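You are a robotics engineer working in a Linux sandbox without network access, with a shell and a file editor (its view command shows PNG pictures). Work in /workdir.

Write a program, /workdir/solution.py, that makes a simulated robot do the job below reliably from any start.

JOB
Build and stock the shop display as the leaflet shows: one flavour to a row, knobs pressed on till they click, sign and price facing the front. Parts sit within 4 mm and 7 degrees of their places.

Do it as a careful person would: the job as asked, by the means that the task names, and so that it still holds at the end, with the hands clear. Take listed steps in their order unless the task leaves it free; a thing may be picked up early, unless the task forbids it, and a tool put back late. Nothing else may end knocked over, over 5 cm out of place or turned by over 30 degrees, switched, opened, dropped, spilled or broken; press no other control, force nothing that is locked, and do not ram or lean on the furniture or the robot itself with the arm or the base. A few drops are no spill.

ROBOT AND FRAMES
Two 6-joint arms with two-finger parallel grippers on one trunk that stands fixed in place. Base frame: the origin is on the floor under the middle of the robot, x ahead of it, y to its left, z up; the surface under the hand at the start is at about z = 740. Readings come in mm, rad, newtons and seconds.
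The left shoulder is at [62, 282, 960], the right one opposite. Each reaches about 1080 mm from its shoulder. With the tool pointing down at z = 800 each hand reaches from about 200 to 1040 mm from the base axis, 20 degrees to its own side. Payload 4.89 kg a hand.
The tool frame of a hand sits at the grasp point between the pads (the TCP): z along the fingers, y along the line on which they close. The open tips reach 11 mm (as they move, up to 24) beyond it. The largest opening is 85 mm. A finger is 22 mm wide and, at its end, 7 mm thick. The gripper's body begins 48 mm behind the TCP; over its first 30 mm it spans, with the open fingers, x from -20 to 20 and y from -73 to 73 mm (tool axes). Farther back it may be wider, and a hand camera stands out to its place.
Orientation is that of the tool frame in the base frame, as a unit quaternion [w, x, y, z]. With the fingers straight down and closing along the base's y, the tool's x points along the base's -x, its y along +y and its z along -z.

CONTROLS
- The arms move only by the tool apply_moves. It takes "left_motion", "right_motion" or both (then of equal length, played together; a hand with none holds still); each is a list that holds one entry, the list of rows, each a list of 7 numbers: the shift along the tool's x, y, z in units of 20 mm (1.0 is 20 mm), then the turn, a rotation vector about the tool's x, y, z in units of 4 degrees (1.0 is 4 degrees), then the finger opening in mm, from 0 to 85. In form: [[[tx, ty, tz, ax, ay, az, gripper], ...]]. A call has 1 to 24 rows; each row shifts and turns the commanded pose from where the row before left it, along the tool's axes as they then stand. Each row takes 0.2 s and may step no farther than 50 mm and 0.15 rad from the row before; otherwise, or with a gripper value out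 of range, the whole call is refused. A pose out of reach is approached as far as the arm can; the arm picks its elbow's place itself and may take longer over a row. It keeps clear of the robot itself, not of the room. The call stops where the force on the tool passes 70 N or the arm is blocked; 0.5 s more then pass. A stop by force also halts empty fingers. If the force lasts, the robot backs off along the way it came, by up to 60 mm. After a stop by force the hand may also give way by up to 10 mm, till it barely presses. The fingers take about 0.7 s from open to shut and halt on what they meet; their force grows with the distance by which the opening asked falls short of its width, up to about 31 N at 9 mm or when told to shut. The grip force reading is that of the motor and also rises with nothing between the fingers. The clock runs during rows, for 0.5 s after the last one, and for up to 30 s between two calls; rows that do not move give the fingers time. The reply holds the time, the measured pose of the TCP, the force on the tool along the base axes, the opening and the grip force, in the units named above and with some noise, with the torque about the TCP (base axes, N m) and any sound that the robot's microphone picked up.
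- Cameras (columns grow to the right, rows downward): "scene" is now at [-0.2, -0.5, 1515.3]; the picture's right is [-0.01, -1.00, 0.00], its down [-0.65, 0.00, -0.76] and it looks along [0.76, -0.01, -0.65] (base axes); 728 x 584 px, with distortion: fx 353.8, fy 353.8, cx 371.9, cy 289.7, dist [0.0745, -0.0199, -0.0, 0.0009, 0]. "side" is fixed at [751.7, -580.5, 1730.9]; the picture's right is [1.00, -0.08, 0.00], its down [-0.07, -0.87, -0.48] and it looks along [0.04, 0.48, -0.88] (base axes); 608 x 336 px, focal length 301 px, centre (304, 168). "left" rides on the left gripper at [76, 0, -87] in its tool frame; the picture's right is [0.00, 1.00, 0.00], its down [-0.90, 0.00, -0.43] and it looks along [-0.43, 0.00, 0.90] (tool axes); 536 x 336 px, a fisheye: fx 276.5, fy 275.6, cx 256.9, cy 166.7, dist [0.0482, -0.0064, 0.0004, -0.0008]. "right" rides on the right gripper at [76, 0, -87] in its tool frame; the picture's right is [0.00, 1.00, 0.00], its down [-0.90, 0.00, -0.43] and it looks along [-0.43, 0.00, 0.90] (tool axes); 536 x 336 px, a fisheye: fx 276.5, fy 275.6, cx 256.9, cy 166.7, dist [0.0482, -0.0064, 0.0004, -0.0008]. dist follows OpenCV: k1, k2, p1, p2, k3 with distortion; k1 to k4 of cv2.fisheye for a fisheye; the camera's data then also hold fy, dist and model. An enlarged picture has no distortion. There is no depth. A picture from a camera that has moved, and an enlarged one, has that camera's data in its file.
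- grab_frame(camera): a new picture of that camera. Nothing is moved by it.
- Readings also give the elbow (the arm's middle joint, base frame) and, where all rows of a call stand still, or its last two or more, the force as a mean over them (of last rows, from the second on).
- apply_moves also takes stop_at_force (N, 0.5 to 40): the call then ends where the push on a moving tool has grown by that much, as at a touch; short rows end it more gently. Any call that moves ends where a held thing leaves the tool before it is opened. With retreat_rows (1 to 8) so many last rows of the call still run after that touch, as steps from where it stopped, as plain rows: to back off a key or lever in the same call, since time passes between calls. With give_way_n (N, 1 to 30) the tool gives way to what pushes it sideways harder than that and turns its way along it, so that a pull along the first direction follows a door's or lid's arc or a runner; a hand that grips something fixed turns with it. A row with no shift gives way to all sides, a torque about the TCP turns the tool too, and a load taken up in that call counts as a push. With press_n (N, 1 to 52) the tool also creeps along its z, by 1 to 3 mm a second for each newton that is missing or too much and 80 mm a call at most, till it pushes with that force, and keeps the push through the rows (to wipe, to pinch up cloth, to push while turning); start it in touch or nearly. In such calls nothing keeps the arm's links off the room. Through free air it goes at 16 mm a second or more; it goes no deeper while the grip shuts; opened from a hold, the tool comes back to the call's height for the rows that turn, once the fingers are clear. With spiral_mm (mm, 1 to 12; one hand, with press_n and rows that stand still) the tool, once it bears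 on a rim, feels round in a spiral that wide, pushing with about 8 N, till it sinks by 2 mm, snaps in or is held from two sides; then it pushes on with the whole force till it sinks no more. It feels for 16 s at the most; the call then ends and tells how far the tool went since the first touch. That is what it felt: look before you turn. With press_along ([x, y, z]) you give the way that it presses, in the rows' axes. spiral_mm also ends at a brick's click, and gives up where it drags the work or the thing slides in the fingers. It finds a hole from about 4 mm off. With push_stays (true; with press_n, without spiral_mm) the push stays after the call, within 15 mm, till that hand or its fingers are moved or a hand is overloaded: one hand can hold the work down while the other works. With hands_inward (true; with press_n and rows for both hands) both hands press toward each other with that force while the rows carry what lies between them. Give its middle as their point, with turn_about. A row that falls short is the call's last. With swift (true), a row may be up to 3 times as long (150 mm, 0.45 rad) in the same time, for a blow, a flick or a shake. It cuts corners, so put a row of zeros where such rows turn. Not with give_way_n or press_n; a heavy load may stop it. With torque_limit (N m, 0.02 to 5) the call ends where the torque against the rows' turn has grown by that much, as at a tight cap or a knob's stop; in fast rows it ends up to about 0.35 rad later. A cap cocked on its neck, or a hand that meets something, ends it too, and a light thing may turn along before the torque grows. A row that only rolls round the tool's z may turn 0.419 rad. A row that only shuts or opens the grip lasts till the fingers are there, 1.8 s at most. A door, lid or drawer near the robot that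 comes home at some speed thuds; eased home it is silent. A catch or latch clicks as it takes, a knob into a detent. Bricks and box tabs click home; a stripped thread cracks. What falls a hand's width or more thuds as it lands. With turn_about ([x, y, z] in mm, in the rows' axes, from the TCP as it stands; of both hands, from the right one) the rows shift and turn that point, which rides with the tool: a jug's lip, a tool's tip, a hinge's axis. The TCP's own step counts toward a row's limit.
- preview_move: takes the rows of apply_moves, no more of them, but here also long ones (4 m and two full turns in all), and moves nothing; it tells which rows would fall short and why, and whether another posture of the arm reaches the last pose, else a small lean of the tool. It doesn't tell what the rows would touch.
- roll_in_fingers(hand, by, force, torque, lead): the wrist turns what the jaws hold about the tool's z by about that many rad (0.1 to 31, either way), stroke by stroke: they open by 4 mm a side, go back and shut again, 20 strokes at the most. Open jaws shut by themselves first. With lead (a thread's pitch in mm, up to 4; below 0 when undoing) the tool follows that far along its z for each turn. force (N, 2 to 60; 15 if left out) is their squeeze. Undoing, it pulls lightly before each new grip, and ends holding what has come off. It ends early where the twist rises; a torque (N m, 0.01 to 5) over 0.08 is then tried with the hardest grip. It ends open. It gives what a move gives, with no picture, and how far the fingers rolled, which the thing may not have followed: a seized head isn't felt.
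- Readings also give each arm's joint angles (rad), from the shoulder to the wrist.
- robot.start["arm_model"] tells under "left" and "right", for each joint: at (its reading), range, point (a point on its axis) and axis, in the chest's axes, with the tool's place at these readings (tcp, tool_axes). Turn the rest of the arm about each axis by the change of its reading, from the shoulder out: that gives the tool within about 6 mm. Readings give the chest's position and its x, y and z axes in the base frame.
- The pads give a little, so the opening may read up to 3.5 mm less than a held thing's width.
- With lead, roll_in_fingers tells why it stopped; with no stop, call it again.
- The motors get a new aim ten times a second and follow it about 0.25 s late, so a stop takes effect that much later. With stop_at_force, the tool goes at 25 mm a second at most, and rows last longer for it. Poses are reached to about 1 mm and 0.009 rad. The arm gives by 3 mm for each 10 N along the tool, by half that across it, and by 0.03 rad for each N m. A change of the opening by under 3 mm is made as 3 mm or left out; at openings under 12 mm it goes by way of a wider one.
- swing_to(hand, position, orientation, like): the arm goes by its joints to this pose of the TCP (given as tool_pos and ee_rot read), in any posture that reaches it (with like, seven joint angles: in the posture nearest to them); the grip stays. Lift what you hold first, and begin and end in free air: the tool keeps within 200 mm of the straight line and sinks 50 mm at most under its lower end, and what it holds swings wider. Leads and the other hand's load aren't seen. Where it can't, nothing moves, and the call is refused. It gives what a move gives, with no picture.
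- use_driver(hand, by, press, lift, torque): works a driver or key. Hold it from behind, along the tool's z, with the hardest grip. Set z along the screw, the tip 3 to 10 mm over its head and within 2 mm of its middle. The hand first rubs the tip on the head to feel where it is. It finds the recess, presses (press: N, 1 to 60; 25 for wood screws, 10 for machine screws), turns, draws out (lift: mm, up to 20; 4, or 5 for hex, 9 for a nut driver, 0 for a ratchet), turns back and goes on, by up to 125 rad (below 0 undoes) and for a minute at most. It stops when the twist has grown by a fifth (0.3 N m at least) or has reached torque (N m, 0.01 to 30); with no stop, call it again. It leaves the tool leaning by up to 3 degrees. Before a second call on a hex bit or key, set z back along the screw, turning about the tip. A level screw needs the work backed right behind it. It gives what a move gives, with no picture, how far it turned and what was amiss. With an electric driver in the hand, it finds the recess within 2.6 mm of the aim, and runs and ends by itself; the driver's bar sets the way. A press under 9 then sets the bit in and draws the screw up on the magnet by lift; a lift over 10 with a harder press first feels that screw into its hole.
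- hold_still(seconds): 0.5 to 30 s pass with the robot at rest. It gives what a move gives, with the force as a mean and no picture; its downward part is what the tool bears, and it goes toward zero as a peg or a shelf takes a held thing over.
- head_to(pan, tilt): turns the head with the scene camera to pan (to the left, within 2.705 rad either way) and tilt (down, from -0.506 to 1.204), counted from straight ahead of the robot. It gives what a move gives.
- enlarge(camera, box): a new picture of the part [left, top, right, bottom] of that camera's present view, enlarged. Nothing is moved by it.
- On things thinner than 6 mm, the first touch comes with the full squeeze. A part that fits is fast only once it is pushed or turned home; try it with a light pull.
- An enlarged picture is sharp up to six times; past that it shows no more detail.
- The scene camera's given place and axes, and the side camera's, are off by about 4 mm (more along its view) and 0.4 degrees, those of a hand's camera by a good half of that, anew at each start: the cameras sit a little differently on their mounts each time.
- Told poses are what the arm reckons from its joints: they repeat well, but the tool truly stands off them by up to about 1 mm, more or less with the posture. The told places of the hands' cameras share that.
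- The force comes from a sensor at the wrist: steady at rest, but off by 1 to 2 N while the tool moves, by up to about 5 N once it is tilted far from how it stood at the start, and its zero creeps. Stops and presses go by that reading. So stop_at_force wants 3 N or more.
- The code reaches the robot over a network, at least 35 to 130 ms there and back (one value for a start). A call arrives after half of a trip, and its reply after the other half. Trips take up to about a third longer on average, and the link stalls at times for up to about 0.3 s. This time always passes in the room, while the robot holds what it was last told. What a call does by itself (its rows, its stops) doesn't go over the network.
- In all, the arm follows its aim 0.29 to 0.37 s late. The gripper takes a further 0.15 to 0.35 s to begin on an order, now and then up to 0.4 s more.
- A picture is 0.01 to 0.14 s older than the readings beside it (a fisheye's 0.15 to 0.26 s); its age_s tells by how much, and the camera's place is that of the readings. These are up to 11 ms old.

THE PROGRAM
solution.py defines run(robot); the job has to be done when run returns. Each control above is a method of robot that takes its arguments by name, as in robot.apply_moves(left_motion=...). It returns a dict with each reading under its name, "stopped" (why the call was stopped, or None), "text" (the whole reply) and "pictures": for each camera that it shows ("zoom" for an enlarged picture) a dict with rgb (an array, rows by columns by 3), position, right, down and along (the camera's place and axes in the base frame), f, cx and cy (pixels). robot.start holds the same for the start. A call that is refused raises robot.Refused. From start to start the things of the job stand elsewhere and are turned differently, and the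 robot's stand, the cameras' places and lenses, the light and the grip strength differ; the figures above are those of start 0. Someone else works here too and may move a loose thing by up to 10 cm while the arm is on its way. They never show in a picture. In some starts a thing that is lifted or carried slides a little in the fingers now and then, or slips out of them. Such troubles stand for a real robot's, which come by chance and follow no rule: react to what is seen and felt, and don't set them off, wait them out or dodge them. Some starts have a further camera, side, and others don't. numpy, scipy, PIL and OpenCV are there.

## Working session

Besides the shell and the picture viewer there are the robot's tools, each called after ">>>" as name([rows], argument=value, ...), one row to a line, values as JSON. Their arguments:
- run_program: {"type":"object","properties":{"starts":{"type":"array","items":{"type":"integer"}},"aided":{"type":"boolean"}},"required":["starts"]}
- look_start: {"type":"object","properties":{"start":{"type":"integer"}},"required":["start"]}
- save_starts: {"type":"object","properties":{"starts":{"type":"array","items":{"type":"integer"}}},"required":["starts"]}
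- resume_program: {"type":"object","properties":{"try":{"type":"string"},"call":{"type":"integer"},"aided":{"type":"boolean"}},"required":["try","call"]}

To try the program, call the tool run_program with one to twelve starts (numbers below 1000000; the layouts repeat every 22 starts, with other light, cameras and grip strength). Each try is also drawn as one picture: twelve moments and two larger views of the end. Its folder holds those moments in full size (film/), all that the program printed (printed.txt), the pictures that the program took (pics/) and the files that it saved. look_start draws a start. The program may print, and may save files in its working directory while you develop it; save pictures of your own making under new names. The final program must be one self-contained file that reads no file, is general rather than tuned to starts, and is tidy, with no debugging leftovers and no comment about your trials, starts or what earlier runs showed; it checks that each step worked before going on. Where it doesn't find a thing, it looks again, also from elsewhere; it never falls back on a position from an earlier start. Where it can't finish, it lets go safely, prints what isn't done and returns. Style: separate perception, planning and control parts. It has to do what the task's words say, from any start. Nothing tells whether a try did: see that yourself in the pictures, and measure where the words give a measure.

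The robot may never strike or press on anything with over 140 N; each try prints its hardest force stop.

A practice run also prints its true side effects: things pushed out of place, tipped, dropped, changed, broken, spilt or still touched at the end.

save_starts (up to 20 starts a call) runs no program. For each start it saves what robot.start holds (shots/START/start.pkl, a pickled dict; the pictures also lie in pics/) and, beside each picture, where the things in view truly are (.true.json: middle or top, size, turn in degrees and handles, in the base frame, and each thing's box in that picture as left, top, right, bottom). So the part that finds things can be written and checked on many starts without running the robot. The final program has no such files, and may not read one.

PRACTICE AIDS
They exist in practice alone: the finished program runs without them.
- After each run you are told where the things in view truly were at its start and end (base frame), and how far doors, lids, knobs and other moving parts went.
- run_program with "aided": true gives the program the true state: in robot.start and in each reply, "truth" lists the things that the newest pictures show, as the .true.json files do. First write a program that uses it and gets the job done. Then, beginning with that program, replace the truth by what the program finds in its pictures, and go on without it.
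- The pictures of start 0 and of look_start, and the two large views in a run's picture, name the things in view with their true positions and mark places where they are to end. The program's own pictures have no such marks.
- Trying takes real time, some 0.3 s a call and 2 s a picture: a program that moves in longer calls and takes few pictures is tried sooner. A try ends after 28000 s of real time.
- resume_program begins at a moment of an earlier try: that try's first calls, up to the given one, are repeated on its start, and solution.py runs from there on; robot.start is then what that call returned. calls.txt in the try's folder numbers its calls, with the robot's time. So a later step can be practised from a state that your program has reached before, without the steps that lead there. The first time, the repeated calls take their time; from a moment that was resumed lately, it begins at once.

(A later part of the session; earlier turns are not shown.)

```bash
cd /workdir && cat src/d_world.py
```

```text
# ======================================================================================
# Perception: the cameras, and what is known of the work
# ======================================================================================

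FLAT_DOUBT = (6.0, 6.0, 0.05, 1e-3, 1e-3, 0.08)
SEATED_DOUBT = (1.0, 1.0, 0.4, 0.004, 0.004, 0.005)
FREE_DOUBT = (4.0, 4.0, 4.0, 0.08, 0.08, 0.08)
GRIPPED_DOUBT = (0.6, 0.5, 0.5, 0.004, 0.006, 0.01)
SLID_DOUBT = (0.8, 0.5, 5.0, 0.004, 0.03, 0.01)
TWISTED_DOUBT = (5.0, 0.8, 5.0, 0.01, 0.15, 0.03)
HEAD_DOUBT = (2.0, 2.0, 4.0, 0.002, 0.002, 0.002)
MOUNT_DOUBT = {"left": (2.5, 2.5, 3.5, 0.005, 0.005, 0.005), "right": (2.5, 2.5, 3.5, 0.005, 0.005, 0.005),
               "scene": (20.0, 20.0, 20.0, 0.02, 0.02, 0.02)}


def camera_pose(picture):
    axes = np.c_[picture["right"], picture["down"], picture["along"]]
    return make_pose(picture["position"], Rotation.from_matrix(axes).as_matrix())


class Eyes:
    """Takes the pictures and keeps each camera's mounting error and colour cast."""

    def __init__(self, robot, arms):
        self.robot, self.arms = robot, arms
        self.lenses = robot.start["pictures"]
        self.mounts = {camera: np.eye(4) for camera in MOUNT_DOUBT}
        self.tones = {camera: table_tone(colour_features(self.lenses[camera]["rgb"]), 0.01)
                      for camera in MOUNT_DOUBT}

    def enlarge(self, camera, low, high):
        limits = self.lenses[camera]["rgb"].shape[1::-1]
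        frame = [int(edge) for edge in np.clip([low, high], 0, limits).ravel()]
        picture = self.robot.enlarge(camera=camera, box=frame)["pictures"]["zoom"]
        view = View(camera, picture["rgb"], camera_pose(picture) @ self.mounts[camera], picture["f"],
                    (picture["cx"], picture["cy"]))
        if view.tone is None:
            view.tone = self.tones[camera]
        self.tones[camera] = view.tone
        view.blockers = [solid for arm in self.arms for solid in arm.solids()]
        snapshot(view)  #D
        return view

    def from_hand(self, arm, half_width=185):
        lens = self.lenses[arm.name]
        return self.enlarge(arm.name, (lens["cx"] - half_width, 0), (lens["cx"] + half_width, 2 * lens["cy"]))

    def from_head(self, points):
        lens = self.lenses["scene"]
        local = transform(inverse(camera_pose(lens)), points)
        slopes = local[:, :2] / local[:, 2:]
        squares = dot(slopes, slopes)[:, None]
        pixels = slopes * (1 + lens["dist"][0] * squares + lens["dist"][1] * squares ** 2) * lens["f"]
        pixels += (lens["cx"], lens["cy"])
        return self.enlarge("scene", pixels.min(0) - 4, pixels.max(0) + 4)

    def overview(self):
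        """The whole table top, seen from the head."""
        tiles = [self.from_head(lattice((540, 1200), (y - 260, y + 260), (TABLE, TABLE + 120)))
                 for y in (-500, -60, 380)]
        view = stitch(tiles)
        view.tone, view.blockers = self.tones["scene"] if view.tone is None else view.tone, tiles[0].blockers
        return view

    def calibrate(self, base, views):
        """Finds how the cameras really sit from several views of the base; tells if that worked."""
        head, hand = (next(view for view in views if (view.camera == "scene") == wanted) for wanted in (True, False))
        told = {view.camera: view.pose for view in views}
        from_head = base.pose
        match = Matcher(hand, BASE, hand.outline(hand.blockers, 3.0)).search(circle(base.pose[:, 3], 50))
        if not match.good:
            return False
        base.pose = min((match.pose, match.pose @ turn(EZ * np.pi)), key=lambda pose: misfit(BASE, pose, from_head)[1])
        fit_edges([hand], [Unknown([base], base.pose, FLAT_DOUBT)], [base], 6.0)
        head.pose = base.pose @ inverse(from_head) @ head.pose
        unknown = Unknown([base], base.pose, FLAT_DOUBT)
        fit_edges(views, [unknown], [base], 10.0, {camera: MOUNT_DOUBT[camera] for camera in told})
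        note("calibration", unknown.agreement)  #D
        if unknown.agreement < 0.7:
            return False
        for camera, pose in {view.camera: view.pose for view in views}.items():
            self.mounts[camera] = self.mounts[camera] @ inverse(told[camera]) @ pose
        return True


class World:
    """What is known of the table, the loose parts and the display."""

    def __init__(self):
        self.table = None
        self.things = []
        self.steps = leaflet_steps()
        self.places = [place for step in self.steps for place in step]
        self.held = None
        self.upset = False  # whether parts may have fallen

    @property
    def base(self):
        return next((thing for thing in self.things if thing.kind is BASE), None)

    def next_place(self):
        return next((place for place in self.places if not place.thing), None)

    def fitted(self):
        return [place.thing for place in self.places if place.thing]

    def display(self):
        return [self.base] + self.fitted()

    def display_span(self, height=220):
        return transform(self.base.pose, lattice((-145, 145), (-120, 120), (0, height)))

    def loose(self, *kinds):
        taken = self.fitted() + [self.held]
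        return [thing for thing in self.things if thing not in taken and (not kinds or thing.kind in kinds)]

    def astray(self):
        """The loose parts that don't stand on the table."""
        return [thing for thing in self.loose() if thing.pose[2, 2] < np.cos(6 * DEG) or thing.pose[2, 3] > TABLE + 6]

    def missing(self):
        return [kind for kind, count in KIT.items() if sum(thing.kind is kind for thing in self.things) < count]

    def others(self, *things):
        return [thing for thing in self.things if thing not in things]

    def forget(self, thing, fallen=False):
        self.things.remove(thing)
        self.upset |= fallen or not thing.upright
        for place in self.places:
            if place.thing is thing:
                place.thing = None

    def goal(self, place):
        """The pose for a part, allowing for the play of the parts that carry it."""
        due, found = [], []
        for support in place.supports:
            if support.thing:
                marks = np.outer((-PEG_X, PEG_X) if support.kind is SHELF else (0,), EX)
                due.append(transform(support.pose, marks))
                seen = transform(inverse(self.base.pose) @ support.thing.pose, marks)
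                found.append(seen[np.argsort(seen[:, 0])])
        if not due:
            return self.base.pose @ place.pose
        due, found = np.vstack(due), np.vstack(found)
        twist = np.arctan2(*(found[-1] - found[0])[1::-1]) if len(due) > 1 else 0.0
        play = shift(*(found - due).mean(0)[:2]) @ turn(EZ * twist, due.mean(0))
        return self.base.pose @ play @ place.pose

    def covered(self, view, but=(), margin=3.0):
        """Mask of the pixels that the robot and the known things account for."""
        return np.any([view.outline(view.blockers, margin)] + [view.accounted_for(thing) for thing in self.others(*but)], 0)

    def matcher(self, view, kind, but=()):
        covered = self.covered(view, but)
        if kind is LEAFLET:
            covered |= ~view.hull(np.c_[self.table, np.full(4, TABLE)])
        return Matcher(view, kind, covered, solids_of(self.loose(LEAFLET)))

    def levels(self):
        """Outline and height over the table of each surface on which a part can land."""
        levels = [(self.table, 0.0)]
        for board in self.others(self.held):
            if board.kind in (BASE, SHELF):
                top = board.solids()[0].corners()[[1, 3, 7, 5]]
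                floors = [hollow.moved(board.pose) for hollow in board.kind.hollows[:len(POCKET_XS)]]
                levels += [(top[:, :2], top[0, 2] - TABLE)]
                levels += [(circle(floor.pose[:, 3], floor.half[0]), floor.lowest() - TABLE) for floor in floors]
        return levels

    def find(self, view, kind):
        """One more part of a kind that stands on the table in a view, or None."""
        match = self.matcher(view, kind).search(self.table)
        thing = Thing(kind, match.pose, sure=not self.upset and kind is not PRICE)
        if match.good and (kind is LEAFLET or self.refine(view, thing, match.pose)) and self.has_room(thing):
            note("found", kind.name, thing.pose[:3, 3], match.score, match.share)  #D
            return thing
        return None

    def find_missing(self, view):
        """Looks for the parts whose whereabouts aren't known; returns those found."""
        known = len(self.things)
        for kind in self.missing():
            while kind in self.missing() and (thing := self.find(view, kind)):
                self.things.append(thing)
        return self.things[known:]

    def strays(self, view):
        """Points where a view shows something unknown, first those with the colours of the missing parts."""
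        rows, columns = np.indices(view.rgb.shape[:2])
        ground = view.on_level(np.c_[columns.ravel(), rows.ravel()], TABLE)
        over_work = (inside_by(self.table, ground) > 8).reshape(rows.shape) | view.outline(solids_of(self.display()))
        known = self.covered(view, margin=8.0) | view.outline(solids_of(self.loose(LEAFLET)), 8.0)
        strange = over_work & ~known & (view.chances["table"] < 0.3) & (view.rgb.max(-1) > 0)
        strange = cv2.morphologyEx(strange.astype(np.uint8), cv2.MORPH_OPEN, np.ones((4, 4), np.uint8))
        count, patches, _, centres = cv2.connectedComponentsWithStats(strange)
        colours = {colour for kind in self.missing() for colour in kind.solids[0].colours}
        weights = np.bincount(patches.ravel(), (0.2 + view.chance(colours)).ravel())
        found = []
        for patch in range(1, count):
            ray = view.on_level(centres[[patch] * 40], TABLE + np.linspace(170, 14, 40)[:, None])
            free = clearance(solids_of(self.things), ray[:, None], np.array([8.0])) > 0
            point = ray[max(np.cumprod(free).sum() - 1, 0)]
            found.append((weights[patch] * (length(point - view.eye) / view.focal) ** 2, point))
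        return [point for area, point in sorted(found, key=lambda stray: -stray[0]) if area > 90]

    def resting_poses(self, matchers, point):
        """The likeliest poses for a part near a point: resting on a surface, or in the place that is next."""
        kind, place = matchers[0].kind, self.next_place()
        region, levels = circle(point, 45 + kind.size.max() / 4), self.levels()
        heights = {round(height) for outline, height in levels if inside_by(outline, point) > -40}
        options = []
        for rest in kind.rests:
            matches = [matcher.search(region, raised(rest, height)) for height in heights for matcher in matchers]
            rated = [(appearance(matchers, match.pose), match.pose) for match in matches if match.good]
            options += sorted(rated, key=lambda option: -option[0])[:2 + (len(heights) > 2)]
        poses = [pose for looks, pose in options if looks > max(option[0] for option in options) - 0.3]
        if place and place.kind is kind and length((point - self.goal(place)[:3, 3])[:2]) < 50 + kind.size.max() / 2:
            poses += [raised(self.goal(place), height) for height in (0, place.depth / 2, place.depth)]
        return poses

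    def try_pose(self, views, matchers, thing, doubt):
        """Fits a thing from the pose that it is given; tells how well the views then bear it out, or 0."""
        unknown = Unknown([thing], make_pose(thing.middle()), doubt)
        fit_edges(views, [unknown], self.things, 4.0)
        looks = appearance(matchers, thing.pose)
        note("  lies", thing.kind.name, thing.middle(), thing.pose[2, 2], unknown.agreement, unknown.count, looks, mark_shows(views, thing.kind, thing.pose))  #D
        if not unknown.borne_out or looks < 0.35 or not self.has_room(thing):
            return 0.0
        return unknown.agreement + looks + self.likelihood(views, thing)

    def identify(self, views, head_view, point, kind, hints=()):
        """How well the views bear out a part of a kind near a point, lying any way, and that part or None."""
        matchers, from_head = [self.matcher(view, kind) for view in views], self.matcher(head_view, kind)
        starts, best = self.resting_poses(matchers, point) + list(hints), (1.15, None)
        if any(from_head.judge(pose).good for start in starts for pose in kind.twins(start)):
            matchers.append(from_head)
        for start in starts:
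            for guess, doubt, handicap in ((start, FLAT_DOUBT, 0.0), (tumble(matchers, start), FREE_DOUBT, 0.14)):
                for pose in kind.twins(guess):
                    thing = Thing(kind, pose)
                    merit = self.try_pose(views, matchers, thing, doubt) - handicap
                    if merit > best[0]:
                        best = (merit, Thing(kind, self.settled(kind, thing.pose)))
        return best

    @staticmethod
    def likelihood(views, thing):
        """What speaks for the way up that a part is thought to be: its mark, and that few parts land on their heads."""
        return 0.4 * mark_shows(views, thing.kind, thing.pose) + 0.03 * thing.upright - 0.1 * (thing.pose[2, 2] < -0.5)

    def settled(self, kind, pose):
        """A pose with any slight tilt or height over a surface taken out."""
        up, middle = pose[:3, 2], transform(pose, kind.middle)
        if up[2] < np.cos(5 * DEG):
            return pose
        pose = turn(swing(up, EZ), middle) @ pose
        drop = min((TABLE + height - pose[2, 3] for _, height in self.levels()), key=abs)
        return raised(pose, drop * (abs(drop) < 2.5))

    def check_side(self, view, thing):
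        """Corrects which way round a part is by its label's colours, and which way up by its mark."""
        matcher = self.matcher(view, thing.kind, [thing])
        twins = [Thing(thing.kind, pose) for pose in thing.kind.twins(thing.pose)]
        scores = [matcher.near(twin.pose).score for twin in twins]
        likely = [twin for twin, score in zip(twins, scores) if score > max(scores) - 0.2]
        note("side", thing.kind.name, np.array(scores) * 10, np.array([self.likelihood([view], twin) for twin in twins]) * 10)  #D
        thing.pose = max(likely, key=lambda twin: self.likelihood([view], twin)).pose

    def refine(self, view, thing, start):
        """Fits a thing to its edges, from a pose and at that height; tells how well they agree, or 0."""
        before, thing.pose = thing.pose, start
        unknown = Unknown([thing], make_pose(start[:3, 3]), FLAT_DOUBT)
        fit_edges([view], [unknown], self.things, 4.0)
        if not unknown.borne_out:
            thing.pose = before
        return unknown.agreement * unknown.borne_out

    def has_room(self, thing):
        """Whether a thing sinks no deeper into the others, their pins apart, than into a pocket."""
        spheres = thing.kind.spheres
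        bodies = [solid for solid in solids_of(self.others(thing)) if solid.half[0] > 4.5]
        return clearance(bodies, transform(thing.pose[None], spheres[:, :3]), spheres[:, 3])[0] > -POCKET_DEPTH - 1.5

    def still_there(self, view, thing, exact):
        """Whether a view shows a part where it was, or None if it doesn't tell."""
        pose, match = thing.pose, self.matcher(view, thing.kind, [thing]).near(thing.pose)
        if not exact and match.good and length((match.pose - pose)[:3, 3]) < 7:
            return True
        agreement = self.refine(view, thing, pose)
        if agreement < 0.7 and match.good:
            fitted, thing.pose = thing.pose, match.pose
            if self.refine(view, thing, match.pose) < agreement:
                thing.pose = fitted
        if agreement or match.good:
            return True
        note("not seen", thing.kind.name, thing.pose[:2, 3], match.score, match.share)  #D
        body = view.outline(thing.solids()[:1]) & ~view.outline(view.blockers, 3.0)
        gone = match.score < -0.3 or view.chances["table"][body].sum() > 0.25 * body.sum()
        return False if match.share > 0.5 and gone else None

    def check_loose(self, view, around=None):
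        """Checks the loose parts in a view and looks for any that are gone; returns those seen."""
        things = [thing for thing in self.loose()
                  if thing.kind not in (LEAFLET, BASE) and view.shows(view.project(thing.middle()))]
        if around is not None:
            things = [thing for thing in things if length((thing.middle() - around)[:2]) < 110 + thing.kind.size[0] / 2]
        seen = self.find_missing(view)
        answers = [self.still_there(view, thing, around is not None) for thing in things]
        for thing, answer in zip(things, answers):
            if answer is False:
                self.forget(thing)
            elif answer:
                seen.append(thing)
        return seen + (self.find_missing(view) if False in answers else [])

    def fit_display(self, views, reach=5.0):
        """Fits the base and all that stands on it as one; tells whether it was seen there."""
        things = self.display()
        before = [thing.pose for thing in things]
        unknown = Unknown(things, self.base.pose, FLAT_DOUBT)
        heads = {"scene": HEAD_DOUBT} if len({view.camera == "scene" for view in views}) > 1 else {}
        fit_edges(views, [unknown], self.things, reach, heads)
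        note("display", (self.base.pose - before[0])[:3, 3], unknown.agreement, unknown.count)  #D
        if not unknown.borne_out:
            for thing, pose in zip(things, before):
                thing.pose = pose
        return bool(unknown.borne_out)

    def fit_seated(self, views, things):
        """Fits parts of the display within their play."""
        for thing in things:
            before, unknown = thing.pose, Unknown([thing], thing.pose, SEATED_DOUBT)
            fit_edges(views, [unknown], self.things, 1.8)
            note("  seat", thing.kind.name, unknown.agreement, unknown.count, delta(before, before, thing.pose))  #D
            if not unknown.borne_out:
                thing.pose = before

    def fit_anew(self, views, thing, frame, guesses, lowest=-np.inf):
        """Fits a thing from guesses: each a motion of a frame, a doubt and a handicap, the likeliest first.

        Returns the number of the guess that was borne out best, or None, and its agreement.
        """
        expected, best = thing.pose, (-1.0, None, 0.0, thing.pose)
        for number, (motion, doubt, handicap) in enumerate(guesses):
            if best[0] > 0.95 - handicap:
                break
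            thing.pose = frame @ motion @ inverse(frame) @ expected
            unknown = Unknown([thing], frame @ motion, doubt)
            fit_edges(views, [unknown], self.things, np.clip(1.2 * max(doubt), 2, 5))
            note("  fit", thing.kind.name, unknown.agreement, unknown.count, delta(frame, expected, thing.pose))  #D
            if unknown.borne_out and thing.pose[2, 3] > lowest and unknown.agreement - handicap > best[0]:
                best = (unknown.agreement - handicap, number, unknown.agreement, thing.pose)
        _, number, agreement, thing.pose = best
        return number, agreement

    def fit_held(self, views, tool):
        """Fits the part in a hand; tells whether it was seen, and whether it has slid."""
        closing = unit(tool[:3, 1] * (1, 1, 0))
        frame = make_pose(transform(tool, EZ * 14), np.c_[np.cross(closing, EZ), closing, EZ])
        twists = np.array([0, -12, 12]) / self.held.kind.size.max()
        guesses = [(shift(), GRIPPED_DOUBT, 0.0), (shift(z=-6), SLID_DOUBT, 0.14), (shift(z=-12), SLID_DOUBT, 0.17)]
        guesses += [(turn(EY * angle), TWISTED_DOUBT, 0.18) for angle in twists] + [(shift(z=4), SLID_DOUBT, 0.2)]
        number, _ = self.fit_anew(views, self.held, frame, guesses)
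        return number is not None, bool(number)

    def fit_placed(self, views, thing):
        """Fits a part that should be in its place; tells whether it was seen, and whether it surely sits."""
        frame = make_pose(thing.pose[:3, 3], self.base.pose[:3, :3])
        motions = [shift(), shift(z=5), shift(z=11)] + [shift(*(6 * way + 7 * EZ)) for way in ring(4)]
        guesses = [(shift(), SEATED_DOUBT, 0.0)] + [(motion, FREE_DOUBT, 0.12) for motion in motions]
        number, agreement = self.fit_anew(views, thing, frame, guesses, thing.pose[2, 3] - 2)
        return number is not None, number == 0 and agreement > 0.65

    def in_place(self, thing, place):
        distance, angle = misfit(thing.kind, thing.pose, self.base.pose @ place.pose)
        if distance < 30: note("seated", place.name, distance, angle / DEG, (inverse(self.base.pose @ place.pose) @ thing.pose)[:3, 3])  #D
        return distance < 3.2 and angle < 5 * DEG

    def display_stands(self, view):
        """Whether the head's view shows the display where it is thought to be."""
        things = [Thing(thing.kind, thing.pose) for thing in self.display()]
        unknown = Unknown(things, self.base.pose, FLAT_DOUBT)
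        fit_edges([view], [unknown], things + self.others(*self.display()), 5.0)
        return unknown.borne_out and misfit(BASE, things[0].pose, self.base.pose)[0] < 4

    def find_display(self, view):
        """Looks for the display around where it last stood; tells whether it was found."""
        things, pose = self.display(), self.base.pose
        solids = [solid.moved(inverse(pose)) for solid in solids_of(things)]
        matcher = self.matcher(view, Kind("display", solids, 2 * np.pi), things)
        match = matcher.search(circle(pose[:, 3], 150))
        if not match.good:
            return False
        found = min((match.pose, match.pose @ turn(EZ * np.pi)), key=lambda option: misfit(BASE, option, pose)[1])
        self.move_display(found)
        return self.fit_display([view], 8.0)

    def move_display(self, pose):
        motion = flat_pose(*pose[:2, 3], TABLE, yaw_of(pose)) @ inverse(self.base.pose)
        for thing in self.display():
            thing.pose = motion @ thing.pose
```

```bash
cd /workdir && cat src/e_planning.py
```

```text
# ======================================================================================
# Planning: grips
# ======================================================================================

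APPROACH_GAP, RELEASE_GAP = 12.0, 6.0
LIFT = 65.0

# Ways to pinch each kind: x and height of the point between the pads, lowest height that the
# pads may reach down to, width, direction of closing (0 is along the part's y), and cost.
PINCHES = {
    SHORT_POST: [(0, 15, 3.5, 24, 0, 0), (0, 19, 7, 24, 0, 0.6), (0, 20, 11, 24, 0, 2)],
    TALL_POST: [(0, 42, 24, 24, 0, 0), (0, 50, 36, 24, 0, 0.5)],
    KNOB: [(0, 12, 3.5, 22, 0, 0), (0, 15, 9.5, 22, 0, 3)],
    SHELF: [(0, 8, 1.5, 58, 0, 0), (-22, 8, 1.5, 58, 0, 1.5), (22, 8, 1.5, 58, 0, 1.5)],
    SIGN: [(x, 100, 80, 12, yaw, abs(x) / 20) for x in (0, -25, 25) for yaw in (0, np.pi)],
    PRICE: [(x, 25, low, 14, yaw, cost) for yaw in (0, np.pi)
            for x, low, cost in ((0, 11, 0), (-28, 12, 0.3), (28, 12, 0.3), (-28, 19, 0.8), (28, 19, 0.8))],
    **{kind: [(0, 46, 31, 52, 0, 0), (0, 47, 36, 52, 0, 0.5)] for kind in TUBS}}

# The same for fallen parts: x and height of the point, the axis along which the pads close, and width.
FALLEN_PINCHES = {
    SHORT_POST: [(0, 13, EY, 24), (0, 19, EY, 24), (0, 24.5, EZ, 49)],
    TALL_POST: [(0, 36, EY, 24)],
    KNOB: [(0, 8, EY, 22), (0, 12, EY, 22), (0, 10, EZ, 20)],
    SHELF: [],
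    SIGN: [(-PEG_X, 40, EX, 10), (PEG_X, 40, EX, 10), (0, 91, EZ, 46)],
    PRICE: [(0, 13, EX, 80), (0, 19, EX, 80), (0, 16, EZ, 32), (-30, 16, EY, 14), (0, 16, EY, 14), (30, 16, EY, 14)],
    **{kind: [(0, 46, EY, 52), (0, 20, EY, 47), (0, 26, EZ, 52)] for kind in TUBS}}


@dataclass(eq=False)
class Grip:
    """The tool's pose in the frame of the part that it holds."""
    tool: np.ndarray
    width: float
    cost: float = 0.0


def pinch(point, depth, width, yaw, tilt):
    return tool_poses([*point, yaw, 0, tilt]) @ shift(z=depth - tip_reach(width))


def pinch_depth(room, tilt):
    """How far the tips may reach past a point that has so much room below it."""
    return min((room - PAD_HALF_WIDTH * abs(np.sin(tilt))) / np.cos(tilt), 22)


@lru_cache(maxsize=None)
def hand_spheres(opening):
    return np.vstack([solid.spheres() for solid in finger_solids(opening)]
                     + [solid.spheres(1.1) for solid in HAND_SOLIDS + [CAMERA_GUARD]])


def spares_the_part(kind, grip):
    """Whether only the pads touch a part in a grip."""
    spheres = hand_spheres(round(grip.width + 1))
    margins = np.where(spheres[:, 2] < -45, 5.0, -0.5)
    return clearance(kind.solids, transform(grip.tool[None], spheres[:, :3]), spheres[:, 3] + margins)[0] > 0


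def upright_grips(kind):
    return [Grip(pinch((x, 0, height), depth, width, yaw, tilt), width, cost + (tilt / (28 * DEG)) ** 2)
            for x, height, lowest, width, yaw, cost in PINCHES[kind] for tilt in np.arange(-48, 49, 8) * DEG
            if (depth := pinch_depth(height - lowest, tilt)) > 2]


def contact_area(kind, grip):
    """How many square mm of a pad, the lesser of the two, lie on a part in a grip."""
    faces = [lattice(spread(PAD_HALF_WIDTH - 0.5, 1), [side * grip.width / 2], tip_reach(grip.width) - np.arange(0.5, 37))
             for side in (-1, 1)]
    return min(np.any([solid.distance(transform(grip.tool, face)) < 0.3 for solid in kind.solids], 0).sum()
               for face in faces)


def fallen_grips(kind):
    """Grips from all round each line of closing; the less of the pads they use, the more they cost."""
    grips = []
    for x, height, axis, width in FALLEN_PINCHES[kind]:
        frame = shift(x, 0, height) @ turn(swing(EY, axis))
        tilts = np.arange(0, 360, 15) if kind.period or axis is not EZ else [0]
        yaws = (0, np.pi) if kind.period or axis is EZ else [0]
        for tilt, yaw, depth in itertools.product(tilts, yaws, (10, 3.5) if kind in TUBS else (8, 4.5, 1.5, -2.5)):
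            grip = Grip(frame @ pinch((0, 0, 0), depth, width, yaw, tilt * DEG), width)
            if (area := contact_area(kind, grip)) > 35:
                grips.append(replace(grip, cost=120 / area))
    return grips


@lru_cache(maxsize=None)
def grips_of(kind, upright=True):
    return [grip for grip in (upright_grips if upright else fallen_grips)(kind) if spares_the_part(kind, grip)]


def lift_height(kind):
    """How far a part is lifted straight up before it is carried off."""
    return {SIGN: 36.0, SHELF: 48.0}.get(kind, LIFT)


def hand_gaps(arm, tools, opening, obstacles, limit=30.0):
    """For each tool pose, the least gap between hand or wrist and the obstacles; 0 on the table."""
    spheres = hand_spheres(round(opening))
    link_centres, link_radii = arm.link_spheres(tools)
    centres = np.concatenate([transform(tools, spheres[:, :3]), link_centres], 1)
    radii = np.r_[spheres[:, 3], link_radii]
    over_table = centres[..., 2] - radii - TABLE - np.r_[6.0 * (spheres[:, 2] < -45), 20 + 0 * link_radii]
    return np.where(over_table.min(1) > 0.5, clearance(obstacles, centres, radii, limit), 0.0)


def part_gaps(kind, poses, obstacles, limit=30.0):
    return clearance(obstacles, transform(poses, kind.spheres[:, :3]), kind.spheres[:, 3], limit)


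def stance_costs(arm, tools, opening, lift, obstacles):
    """Cost of each tool pose, from the room and the reach that it has when rising straight up."""
    costs, steep = np.full(len(tools), np.inf), tools[:, 2, 2] < -0.55
    tools = tools[steep]
    slack = np.minimum(arm.slack(tools), arm.slack(raised(tools, lift)))
    gaps = np.where(slack > 0, 14.0, 0.0)
    for height in lift * np.array([0, 0.15, 0.35, 0.65, 1]):
        alive = np.flatnonzero(gaps > 0.8)
        if len(alive):
            gaps[alive] = np.minimum(gaps[alive], hand_gaps(arm, raised(tools[alive], height), opening, obstacles, 14.0))
    joints = arm.solve(tools)
    costs[steep] = (np.where(gaps > 0.8, 8 / np.maximum(gaps + 0.5, 1), np.inf) + np.maximum(1 - slack / 30, 0) ** 2
                    + 0.15 * joints["roll"] ** 2 + 0.5 * joints["splay"] ** 2)
    return costs


def best_stances(arm, grips, poses, spare_opening, lift, obstacles):
    """For each grip, the least cost over the part's possible poses and the pose that has it."""
    tools = poses[None] @ np.array([grip.tool for grip in grips])[:, None]
    widths = np.array([grip.width for grip in grips])
    costs = np.zeros(tools.shape[:2])
    for width in np.unique(widths):
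        opening = min(width + spare_opening, FULL_OPENING)
        found = stance_costs(arm, tools[widths == width].reshape(-1, 4, 4), opening, lift, obstacles)
        costs[widths == width] = found.reshape(-1, len(poses))
    return costs.min(1), poses[costs.argmin(1)]


# ======================================================================================
# Planning: paths
# ======================================================================================

def along_path(waypoints, step, turn_step):
    """Rows of tool coordinates through the waypoints, the first left out."""
    rows = []
    for start, end in zip(waypoints, waypoints[1:]):
        count = max(length((end - start)[:3]) / step, np.abs(end - start)[3:].sum() / turn_step)
        if count > 1e-3:
            rows += list(np.linspace(start, end, int(np.ceil(count)) + 1)[1:])
    return np.array(rows or waypoints[-1:])


def exit_waypoints(arm, start, height, spare):
    """Straight up as far as the arm reaches, then up to the height and in till there is reach to spare."""
    column = np.tile(start, (12, 1))
    column[:, 2] = np.linspace(start[2], height, 12)
    reached = np.cumprod(arm.slack(tool_poses(column)) > 0).sum()
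    inward = np.r_[unit(arm.shoulder[:2] - start[:2]), np.zeros(4)]
    row = column[-1] + np.arange(0, 400, 8)[:, None] * inward
    return [column[max(reached - 1, 0)], row[np.argmax(arm.slack(tool_poses(row)) > spare)]]


def plan_path(arm, start, goal, opening, obstacles, load=None):
    """Waypoints from one tool pose to another, or None.  A load is a kind and its pose in the tool."""
    def gaps(waypoints):
        tools = tool_poses(np.vstack([waypoints[0], along_path(waypoints, 12, 0.07)]))
        if arm.slack(tools[1:]).min() < -2:
            return -1.0
        found = hand_gaps(arm, tools, opening, obstacles).min()
        if load:
            poses = tools @ load[1]
            over_table = transform(poses, load[0].corners)[..., 2].min() - TABLE
            found = min(found, part_gaps(load[0], poses, obstacles).min(), over_table)
        return found

    start, goal = arm.coordinates(start), arm.coordinates(goal)
    at_start, at_goal = gaps([start, start]), gaps([goal, goal])
    if length((goal - start)[:3]) < 40 and gaps([start, goal]) > min(at_start, at_goal, 12) - 1:
        return [start, goal]
    best, best_merit = None, -np.inf
    for rise, spare in itertools.product((0, 25, 50, 80, 115, 155, 200), (4, 70, 170)):
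        height = max(start[2], goal[2]) + rise
        out, back = (exit_waypoints(arm, end, height, spare) for end in (start, goal))
        crossing = gaps([out[1], back[1]])
        merit = min(crossing, 24) - 0.01 * rise - 0.005 * spare
        if crossing < 4 or merit <= best_merit:
            continue
        if gaps([start] + out) > min(at_start - 1, 5) and gaps([goal] + back) > min(at_goal - 1, 5):
            best, best_merit = [start] + out + back[::-1] + [goal], merit
            if crossing >= 24:
                break
    return best


def viewpoint(arm, target, distance, yaw):
    """A tool pose from which the hand's camera sees a point, leaning no more than the reach demands."""
    outward = unit(np.r_[target[:2] - arm.shoulder[:2], 0])
    upright = tool_poses([0, 0, 0, np.arctan2(outward[1], outward[0]) + yaw, 0, 0])
    for lean in np.arange(0, 42, 3) * DEG:
        tool = turn(np.cross(outward, EZ) * lean) @ upright
        camera = tool @ CAMERA_IN_TOOL
        tool[:3, 3] = target - distance * camera[:3, :3] @ unit(np.array([0, -0.15, 1])) - camera[:3, 3]
        if arm.slack(tool[None])[0] > 15:
            return tool
    return None


def parking_pose(arm):
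    return tool_poses([480, -600 * arm.inward, TABLE + 310, 0, 0, 0])


# ======================================================================================
# Planning: moving the parts and the base
# ======================================================================================

@dataclass(eq=False)
class Transfer:
    """One arm takes a thing, which is in the pose start, with a grip and brings it to the pose end."""
    arm: Kinematics
    thing: Thing
    grip: Grip
    start: np.ndarray
    end: np.ndarray
    cost: float
    spare_opening: float = APPROACH_GAP


def tipped_toward(thing, point, lean):
    """The pose of the sign when it is tipped on its feet toward a point."""
    side = np.sign(transform(inverse(thing.pose), point)[1])
    return thing.pose @ turn(EX * -side * lean, np.array([0, side * 14.0, 0]))


class Planner:
    """Chooses arms, grips, free spots on the table and the base's place."""

    def __init__(self, world, arms):
        self.world, self.arms = world, arms
        self.reserved, self.moved_aside = [], []

    def obstacles(self, *but):
        """The solids of all other things; the loose sign, which tips at a touch, is given a wide berth."""
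        tippy = self.world.loose(SIGN)
        return [solid.grown(5.0 * (thing in tippy)) for thing in self.world.others(*but) for solid in thing.solids()]

    def pickups(self, thing, *but):
        """For each arm and grip that can take a thing, a transfer that goes no farther."""
        kind, grips, lift = thing.kind, grips_of(thing.kind, thing.upright), lift_height(thing.kind)
        obstacles = self.obstacles(thing, *but)
        neighbours = solids_of(self.world.others(thing, *but, *self.world.display()))
        best = {}
        for arm in self.arms if grips else ():
            ways = [(equivalents(kind, thing.pose), APPROACH_GAP, 0.0)]
            if kind is SIGN and thing.upright:
                ways += [(tipped_toward(thing, arm.shoulder, lean * DEG)[None], 26 + 3.4 * lean, 1 + lean / 5)
                         for lean in (5, 9, 13, 17)]
            for poses, spare, extra in ways:
                column = np.array([raised(poses[0], height) for height in np.linspace(10, lift, 6)])
                if part_gaps(kind, column, neighbours).min() < -2:
                    continue
                for grip, cost, pose in zip(grips, *best_stances(arm, grips, poses, spare, lift, obstacles)):
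                    transfer = Transfer(arm, thing, grip, pose, pose, grip.cost + cost + extra, spare)
                    best[arm, grip] = min(transfer, best.get((arm, grip), transfer), key=lambda option: option.cost)
        return [transfer for transfer in best.values() if np.isfinite(transfer.cost)]

    def transfers(self, pickups, ends):
        """The ways to carry on from the pickups to any of the poses, the cheapest first."""
        found = []
        for arm in self.arms:
            if own := [pickup for pickup in pickups if pickup.arm is arm]:
                thing = own[0].thing
                stances = best_stances(arm, [pickup.grip for pickup in own], ends, RELEASE_GAP,
                                       lift_height(thing.kind), self.obstacles(thing))
                found += [replace(pickup, end=end, cost=pickup.cost + cost)
                          for pickup, cost, end in zip(own, *stances) if np.isfinite(cost)]
        return sorted(found, key=lambda transfer: transfer.cost)

    def first_with_path(self, transfers):
        for transfer in transfers[:8]:
            kind, grip = transfer.thing.kind, transfer.grip
            start, end = (raised(pose @ grip.tool, lift_height(kind)) for pose in (transfer.start, transfer.end))
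            if plan_path(transfer.arm, start, end, grip.width, self.obstacles(transfer.thing), (kind, inverse(grip.tool))):
                return transfer
        return None

    def direct(self, thing, place):
        return self.first_with_path(self.transfers(self.pickups(thing), equivalents(thing.kind, self.world.goal(place))))

    def free_spots(self, thing, arms, rest, count=4):
        """Poses on the table with room around them that are handy for the arms, the best first.

        A part that is to lie on its side points at the robot, ready to be stood up.
        """
        kind, table = thing.kind, self.world.table
        if abs(rest[2, 2]) < 0.5:
            yaws = [np.pi - np.arctan2(rest[1, 2], rest[0, 2])]
        else:
            yaws = yaw_of(self.world.base.pose) + np.array([0, np.pi / 2] if kind.period else [0])
        spots = lattice(*[np.arange(low, high, 14.0) for low, high in zip(table.min(0), table.max(0))], yaws)
        farthest = np.max([length(spots[:, :2] - arm.shoulder[:2]) for arm in arms], 0)
        poses, farthest = resting(spots[farthest < 960], rest), farthest[farthest < 960]
        footprint = kind.corners[transform(rest, kind.corners)[:, 2] < 4]
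        margins = inside_by(table, transform(poses, footprint)).min(1)
        obstacles, limit = self.obstacles(thing) + self.reserved, 50.0 if thing.upright else 110.0
        heights = (0, -70) if kind is SIGN else (0, 70)  # nothing is to end up under the sign's plate
        gaps = np.min([part_gaps(kind, raised(poses, height), obstacles, limit) for height in heights], 0)
        costs = (60 / np.maximum(gaps, 1) + 40 / np.maximum(margins, 1) + (np.maximum(farthest - 780, 0) / 110) ** 2
                 + length(poses[:, :2, 3] - thing.pose[:2, 3]) / 700)
        costs[(gaps < 12) | (margins < 15)] = np.inf
        chosen = []
        while len(chosen) < count and np.isfinite(costs.min()):
            chosen.append(poses[costs.argmin()])
            costs[length(poses[:, :2, 3] - chosen[-1][:2, 3]) < 50] = np.inf
        return chosen

    def to_free_spots(self, pickups, rest, later_arm=None):
        """Transfers to free spots, from which the given arm can take the thing later."""
        for arm in sorted({pickup.arm for pickup in pickups}, key=lambda arm: length(arm.shoulder - pickups[0].start[:3, 3])):
            own = [pickup for pickup in pickups if pickup.arm is arm]
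            thing = own[0].thing
            for spot in self.free_spots(thing, [arm, later_arm or arm], rest):
                ends = equivalents(thing.kind, spot)
                if thing.kind is PRICE or not thing.upright:
                    ends = np.vstack([ends, turn(EZ * np.pi, transform(spot, thing.kind.middle)) @ ends])
                if transfer := self.first_with_path(self.transfers(own, ends)):
                    yield transfer

    def stand_aside(self, thing, later_arm=None):
        """A transfer that stands a thing on a free spot, or None."""
        return next(self.to_free_spots(self.pickups(thing), np.eye(4), later_arm), None)

    def set_aside(self, thing):
        """The same, or else a first step: a fallen part is laid where it can be stood up from."""
        if (transfer := self.stand_aside(thing)) or thing.upright:
            return transfer
        pickups, pose = self.pickups(thing), thing.pose
        for rest in thing.kind.rests[1:]:
            for transfer in self.to_free_spots(pickups, rest):
                thing.pose = transfer.end
                helps = self.stand_aside(thing) if rest[2, 2] > -0.5 else self.moved_aside.count(thing) < 2
                thing.pose = pose
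                if helps:
                    return transfer
        return None

    def drop_off(self, arm):
        """A transfer that takes what an arm holds to a free spot, or None."""
        thing, grip = arm.load, Grip(inverse(arm.hold), arm.load_width)
        rest = min(thing.kind.rests, key=lambda rest: length(rest[2, :3] - thing.pose[2, :3]))
        for spot in self.free_spots(thing, [arm], rest, 8):
            costs, ends = best_stances(arm, [grip], equivalents(thing.kind, spot), RELEASE_GAP,
                                       lift_height(thing.kind), self.obstacles(thing))
            if np.isfinite(costs[0]):
                return Transfer(arm, thing, grip, thing.pose, ends[0], costs[0])
        return None

    def placing_arm(self, place):
        """The arm that gets a part into a place most easily."""
        kind, obstacles = place.kind, solids_of(self.world.display())
        grips, poses = grips_of(kind), equivalents(kind, self.world.goal(place))
        return min(self.arms, key=lambda arm: np.min(
            best_stances(arm, grips, poses, RELEASE_GAP, lift_height(kind), obstacles)[0] + [grip.cost for grip in grips]))

    def blockers(self, thing):
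        """The loose parts near a thing, first those without which the hands would get at it better."""
        gaps = {other: part_gaps(thing.kind, thing.pose[None], other.solids(), 110.0)[0]
                for other in self.world.loose(*PINCHES) if other is not thing and self.moved_aside.count(other) < 2}
        near = sorted((other for other in gaps if gaps[other] < 110), key=gaps.get)
        return sorted(near[:5], key=lambda other: -len(self.pickups(thing, other)))

    def make_room(self, things):
        """A transfer that takes away a part which hinders the hands from getting at any of the things."""
        return next(filter(None, (self.set_aside(other) for thing in things for other in self.blockers(thing))), None)

    def tidy_up(self):
        """The next move toward having all loose parts stand on the table, or None."""
        things = sorted(self.world.astray(), key=lambda thing: -thing.middle()[2])
        return next(filter(None, map(self.set_aside, things)), None) or self.make_room(things)

    def next_transfer(self, place):
        """The next move toward filling a place, and whether it ends there."""
        goal, direct = self.world.goal(place), []
        things = sorted((thing for thing in self.world.loose(place.kind) if thing.upright),
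                        key=lambda thing: length(thing.middle() - goal[:3, 3]))
        for thing in things:
            if not any(transfer.cost < 7 for transfer in direct):
                direct += filter(None, [self.direct(thing, place)])
        best = min(direct, key=lambda transfer: transfer.cost, default=None)
        if best and best.cost < 11:
            return best, True
        arm = self.placing_arm(place)
        for thing in things:
            if self.moved_aside.count(thing) < (1 if best else 2):
                transfer = self.stand_aside(thing, arm)
                if transfer and (best is None or transfer.cost < best.cost - 2):
                    return transfer, False
        return (best, True) if best else (self.make_room(things), False)

    def stretch(self, poses):
        """How hard it is to reach the back row with the base in each of the poses."""
        left, right = sorted(self.arms, key=lambda arm: arm.inward)
        back_row = transform(poses, [(0, BACK_ROW, 0), (POCKET_XS[-1], BACK_ROW, 0)])[..., :2]
        return ((np.maximum(length(back_row[:, 0] - right.shoulder[:2]) - 855, 0) / 18) ** 2
                + (np.maximum(length(back_row[:, 1] - left.shoulder[:2]) - 960, 0) / 30) ** 2)

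    def base_goal(self):
        """Where the base should stand, and the solids that it sweeps on its way there.

        There it faces the robot and its back row is within easy reach; on the way it meets
        as few parts as may be.
        """
        world, start = self.world, self.world.base.pose
        facing = -np.pi / 2
        yaws = {facing, facing + np.clip(wrap(yaw_of(start) - facing), -8 * DEG, 8 * DEG)}
        spots = lattice(start[0, 3] + np.arange(-200, 41, 10), start[1, 3] + np.arange(-120, 121, 15), sorted(yaws))
        goals = resting(spots, np.eye(4))
        costs = (self.stretch(goals) + length(goals[:, :2, 3] - start[:2, 3]) / 150
                 + np.abs(wrap(yaw_of(goals) - yaw_of(start))))
        costs[inside_by(world.table, transform(goals, BASE.solids[0].corners())).min(1) < 12] = np.inf
        best = (np.inf, None)
        for index in np.argsort(costs)[:120]:
            if costs[index] >= best[0]:
                break
            penalties = [{LEAFLET: 100, SIGN: 6, SHELF: 3}.get(thing.kind, 1) for thing in self.in_the_way(goals[index])]
            best = min(best, (costs[index] + sum(penalties), goals[index]), key=lambda option: option[0])
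        return best[1]

    def base_track(self, goal):
        """Poses of the base as it slides to a goal and turns there."""
        start = self.world.base.pose
        first, last = (np.r_[pose[:2, 3], yaw_of(pose)] for pose in (start, goal))
        last[2] = first[2] + wrap(last[2] - first[2])
        corner = np.r_[last[:2], first[2]]
        slide = np.linspace(first, corner, int(length(corner - first) / 12) + 2)
        swivel = np.linspace(corner, last, int(abs(last[2] - first[2]) / 0.05) + 2)
        return resting(np.vstack([slide, swivel[1:]]), np.eye(4))

    def in_the_way(self, goal):
        """The things that the base would meet, or come closer to than is good, on its way to a goal."""
        track, board = self.base_track(goal), BASE.solids[0]
        backs = np.linalg.inv(track @ board.pose)
        found = []
        for thing in self.world.others(*self.world.display()):
            spheres = thing.kind.spheres[thing.kind.spheres[:, 2] < 50]
            local = transform(backs, transform(thing.pose, spheres[:, :3]))
            gaps = (length(np.maximum(np.abs(local[..., :2]) - board.half[:2], 0)) - spheres[:, 3]).min(1)
            if gaps.min() < min(12, gaps[0] - 2):
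                found.append(thing)
        return found

    def base_grip(self, goal):
        """An arm and a grip on the bridge between two pockets with which to slide the base."""
        track, options = self.base_track(goal), []
        obstacles = self.obstacles(self.world.base)
        for arm, x, yaw, tilt in itertools.product(self.arms, (-34, 34), (-np.pi / 2, np.pi / 2), np.arange(-16, 17, 8) * DEG):
            tool = pinch((x, BASE_ROW, BASE_HEIGHT - 2), pinch_depth(POCKET_DEPTH - 3.5, tilt), 25, yaw, tilt)
            tools = track @ tool
            rolls = arm.solve(tools)["roll"]
            if np.abs(np.diff(rolls)).max() < 1:
                cost = stance_costs(arm, tools, 45, LIFT, obstacles).max() + (tilt / (10 * DEG)) ** 2
                options.append(Transfer(arm, self.world.base, Grip(tool, 25), track[0], goal, cost, 18.0))
        best = min(options, key=lambda transfer: transfer.cost)
        return best if np.isfinite(best.cost) else None
```

```bash
cd /workdir && cat src/f_control.py src/z_debug.py
```

```text
# ======================================================================================
# Control: the arms
# ======================================================================================

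class Trouble(Exception):
    """A step did not go as it should."""


def pose_reading(reply, name):
    rotation = Rotation.from_quat(np.roll(reply[name + "_ee_rot"], -1))
    return make_pose(reply[name + "_tool_pos"], rotation.as_matrix())


class Arm(Kinematics):
    """Drives one arm and keeps its commanded pose, its readings and what it holds."""

    def __init__(self, robot, name):
        super().__init__(name, robot.start)
        self.robot = robot
        self.load = self.hold = self.firm_hold = self.load_width = None
        self.heard_click = False
        self.read(robot.start)
        self.command, self.opening = self.pose, FULL_OPENING

    def read(self, reply):
        self.pose = pose_reading(reply, self.name)
        self.gap = reply[self.name + "_finger_gap"]
        self.force = np.array(reply[self.name + "_wrist_force"])
        self.heard_click |= any(sound in str(reply.get("heard")) for sound in ("snap", "click"))
        if self.load:
            self.load.pose = self.pose @ self.hold

    def solids(self):
        return self.outline(self.pose, min(self.gap, FULL_OPENING))

    def play(self, poses, rest=0, **options):
        """Commands the poses, a row each, and then some rows at rest; returns the last reply."""
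        poses = list(poses)
        poses += (poses[-1:] or [self.command]) * rest
        for first in range(0, len(poses), 24):
            batch = poses[first:first + 24]
            steps = inverse(np.array([self.command] + batch[:-1])) @ np.array(batch)
            rows = np.c_[steps[:, :3, 3] / 20, rotvec_of(steps) / (4 * DEG), np.full(len(batch), self.opening)]
            reply = self.robot.apply_moves(**{self.name + "_motion": [rows.tolist()]}, **options)
            self.read(reply)
            self.command = self.pose if reply["stopped"] or "press_n" in options else batch[-1]
            trace(self, reply, options)  #D
            if self.load and (abs(self.gap - self.load_width) > 4 or "left the tool" in str(reply["stopped"])):
                raise Trouble(f"the {self.load.kind.name} slipped in the fingers")
            if reply["stopped"]:
                break
        error = inverse(self.command) @ self.pose
        if rest > 1 and length(self.force) < 6 and (length(error[:3, 3]) > 3 or length(rotvec_of(error)) > 0.02):
            note("adrift", error[:3, 3], rotvec_of(error) / DEG)  #D
            self.command = self.pose  # at rest in free air the hand is where the robot's own aim is
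        return reply

    def travel(self, waypoints):
        """Goes through free air along the waypoints, easing in and out."""
        fine = np.vstack([self.coordinates(self.command), along_path(waypoints, 3.0, 0.009)])
        picks, speed = [0], 0
        while picks[-1] < len(fine) - 1:
            left = len(fine) - 1 - picks[-1]
            speed = min(speed + 4, 13, int(np.sqrt(6 * left)) + 1, left)
            picks.append(picks[-1] + speed)
        reply = self.play(tool_poses(fine[picks[1:]]), rest=2)
        if reply["stopped"]:
            raise Trouble(f"the {self.name} arm stopped: {reply['stopped']}")

    def glide(self, motion, step, rest=0, **options):
        """Moves the commanded pose by a small motion, given in the base frame, in rows of a given length."""
        start, end = self.command, motion @ self.command
        rotvec, way = rotvec_of(motion), (end - start)[:3, 3]
        count = int(max(length(way) / step, length(rotvec) / 0.04)) + 1
        poses = [shift(*way * part) @ turn(rotvec * part, start[:3, 3]) @ start
                 for part in np.arange(1, count + 1) / count]
        return self.play(poses, rest, **options)

    def settle(self, goal, marks=((0, 0, 15),), tolerance=0.4, tries=5):
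        """Brings marks that ride with the tool to where they are at the goal, going by the readings."""
        marks, wanted = np.array(marks, float), transform(goal, marks)
        for attempt in range(tries):
            error = length(transform(self.pose, marks) - wanted).max()
            if error < tolerance * (1 + 0.25 * attempt):
                break
            motion = goal @ inverse(self.pose)
            if attempt:
                middle = transform(self.pose, marks).mean(0)
                rotvec = rotvec_of(motion) * 0.7 * (len(marks) > 1)
                motion = shift(*0.7 * (wanted.mean(0) - middle)) @ turn(rotvec, middle)
            reply = self.glide(motion, 10.0, rest=1)
            if reply["stopped"]:
                raise Trouble(f"the {self.name} arm stopped: {reply['stopped']}")
        note("settle", attempt, (transform(self.pose, marks) - wanted).ravel())  #D

    def rise(self, height, step=12.0):
        level = self.command[2, 3] + height
        for _ in range(2):
            if abs(level - self.command[2, 3]) > 3:
                self.glide(shift(z=level - self.command[2, 3]), step, rest=2)

    def feel_down(self, depth, force, step=2.5):
        """Goes straight down, but no farther than to a touch; tells whether it touched."""
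        return bool(self.glide(shift(z=-depth), step, rest=2, stop_at_force=force)["stopped"])

    def press_down(self, force, **options):
        return self.play([], rest=8, press_n=force, press_along=(-self.pose[2, :3]).tolist(), **options)

    def set_fingers(self, opening):
        opening, before = float(np.clip(opening, 0, FULL_OPENING)), self.opening
        self.opening = opening
        if opening != before:
            self.play([], rest=3)

    def take(self, thing, hold):
        self.load, self.hold, self.firm_hold, self.load_width = thing, hold, hold, self.gap
        thing.pose = self.pose @ hold

    def let_go(self, opening):
        self.load = None
        self.set_fingers(opening)


# development only
import pickle as _pickle
_D = dict(job=None, clock=0.0, n=0, file=None)
def _fmt(a):
    try: return _fmt0(a)
    except Exception: return str(a)
def _guarded(run):
    def wrapped(robot):
        try: run(robot)
        except Exception:
            import traceback; text = traceback.format_exc(); note("CRASH", text)
            raise SystemExit("CRASH " + " | ".join(text.splitlines()[-4:])[:300])
    return wrapped
def _fmt0(a):
    if isinstance(a, (float, np.floating)): return "%.2f" % a
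    if isinstance(a, (np.ndarray, tuple)): return "[" + " ".join("%.1f" % v if abs(v) > 0.3 or isinstance(a, np.ndarray) else "%.3f" % v for v in np.ravel(a)) + "]"
    return str(a)
def note(*a):
    with open("log.txt", "a") as f: f.write("%.0f " % _D["clock"] + " ".join(_fmt(x) for x in a) + "\n")
def delta(frame, a, b):
    d = inverse(frame) @ b @ inverse(a) @ frame
    return np.r_[d[:3, 3], rotvec_of(d) / DEG]
import time as _time
_T0 = _time.time()
def trace(arm, reply, options):
    if reply["clock"] > 2600 or _time.time() - _T0 > 2400: raise SystemExit("watchdog")
    _D["clock"] = reply["clock"]; _D["n"] += 1
    extra = {k: v for k, v in reply.items() if not k.startswith(("left", "right", "chest", "head", "stopped")) and k not in ("text", "clock", "pictures", "stopped", "truth")}
    with open("moves.txt", "a") as f:
        f.write("#%d %.1f %s %s %s gap %.1f F %s T %s %s %s %s\n" % (_D["n"], reply["clock"], arm.name[0], _fmt(arm.pose[:3, 3]), _fmt(arm.pose[:3, 3] - arm.command[:3, 3]), arm.gap, _fmt(arm.force), reply[arm.name + "_wrist_torque"], options or "", (reply["stopped"] or "")[:75], extra or ""))
    if extra or (reply["stopped"] and "stop_at_force" not in options): note("REPLY", reply["stopped"], extra)
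def start_notes(job): _D["job"] = job
def snapshot(view):
    _D["n"] += 1; w = _D["job"].world
    note("pic", _D["n"], view.camera)
    with open("snaps.pkl", "ab") as f:
        _pickle.dump(dict(n=_D["n"], camera=view.camera, jpg=cv2.imencode(".jpg", view.rgb[..., ::-1], [1, 95])[1], pose=view.pose, f=view.focal, c=view.centre, tone=view.tone,
                          arms=[(a.name, a.pose, a.gap) for a in _D["job"].arms], table=w.table, held=w.things.index(w.held) if w.held in w.things else None,
                          fitted=[w.things.index(p.thing) if p.thing else None for p in w.places], things=[(t.kind.name, t.pose) for t in w.things]), f)
class Faulty:
    """Practice only: lets go of a carried part in mid-air, as a slip would."""
    def __init__(self, robot, chances):
        self.robot, self.chances, self.force = robot, dict(chances), False
        self.rng = np.random.default_rng(int(abs(sum(robot.start["left_tool_pos"]) * 1000)) + int(robot.start["pictures"]["scene"]["rgb"].sum() % 100000))
    def __getattr__(self, name): return getattr(self.robot, name)
    def apply_moves(self, **kw):
        job = _D["job"]; key = next(k for k in kw if k.endswith("_motion")); rows = kw[key][0]
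        arm = next(a for a in job.arms if key.startswith(a.name))
        moving = sum(any(abs(v) > 1e-6 for v in r[:6]) for r in rows)
        if arm.load and len(kw) == 1 and moving >= 6 and rows[0][6] == 0:
            name = arm.load.kind.name; chance = self.chances.get(name, self.chances.get(name.split()[-1], 0))
            if self.force or self.rng.random() < chance:
                for k in (name, name.split()[-1]):
                    if k in self.chances: self.chances[k] *= 0.5
                k = max(moving - 4, 2) if self.force else int(self.rng.integers(2, moving))
                rows = [r[:6] + [0.0 if i < k else min(arm.load_width + 14, 85)] for i, r in enumerate(rows[:k + 3])]
                self.robot.apply_moves(**{key: [rows]})
                reply = dict(self.robot.apply_moves(**{key: [[[0.0] * 7] * 3]}))
                reply["stopped"] = "injected: the held thing left the tool"
                note("INJECTED", name, reply[arm.name + "_tool_pos"])
                return reply
        return self.robot.apply_moves(**kw)
run = _guarded(run)
```

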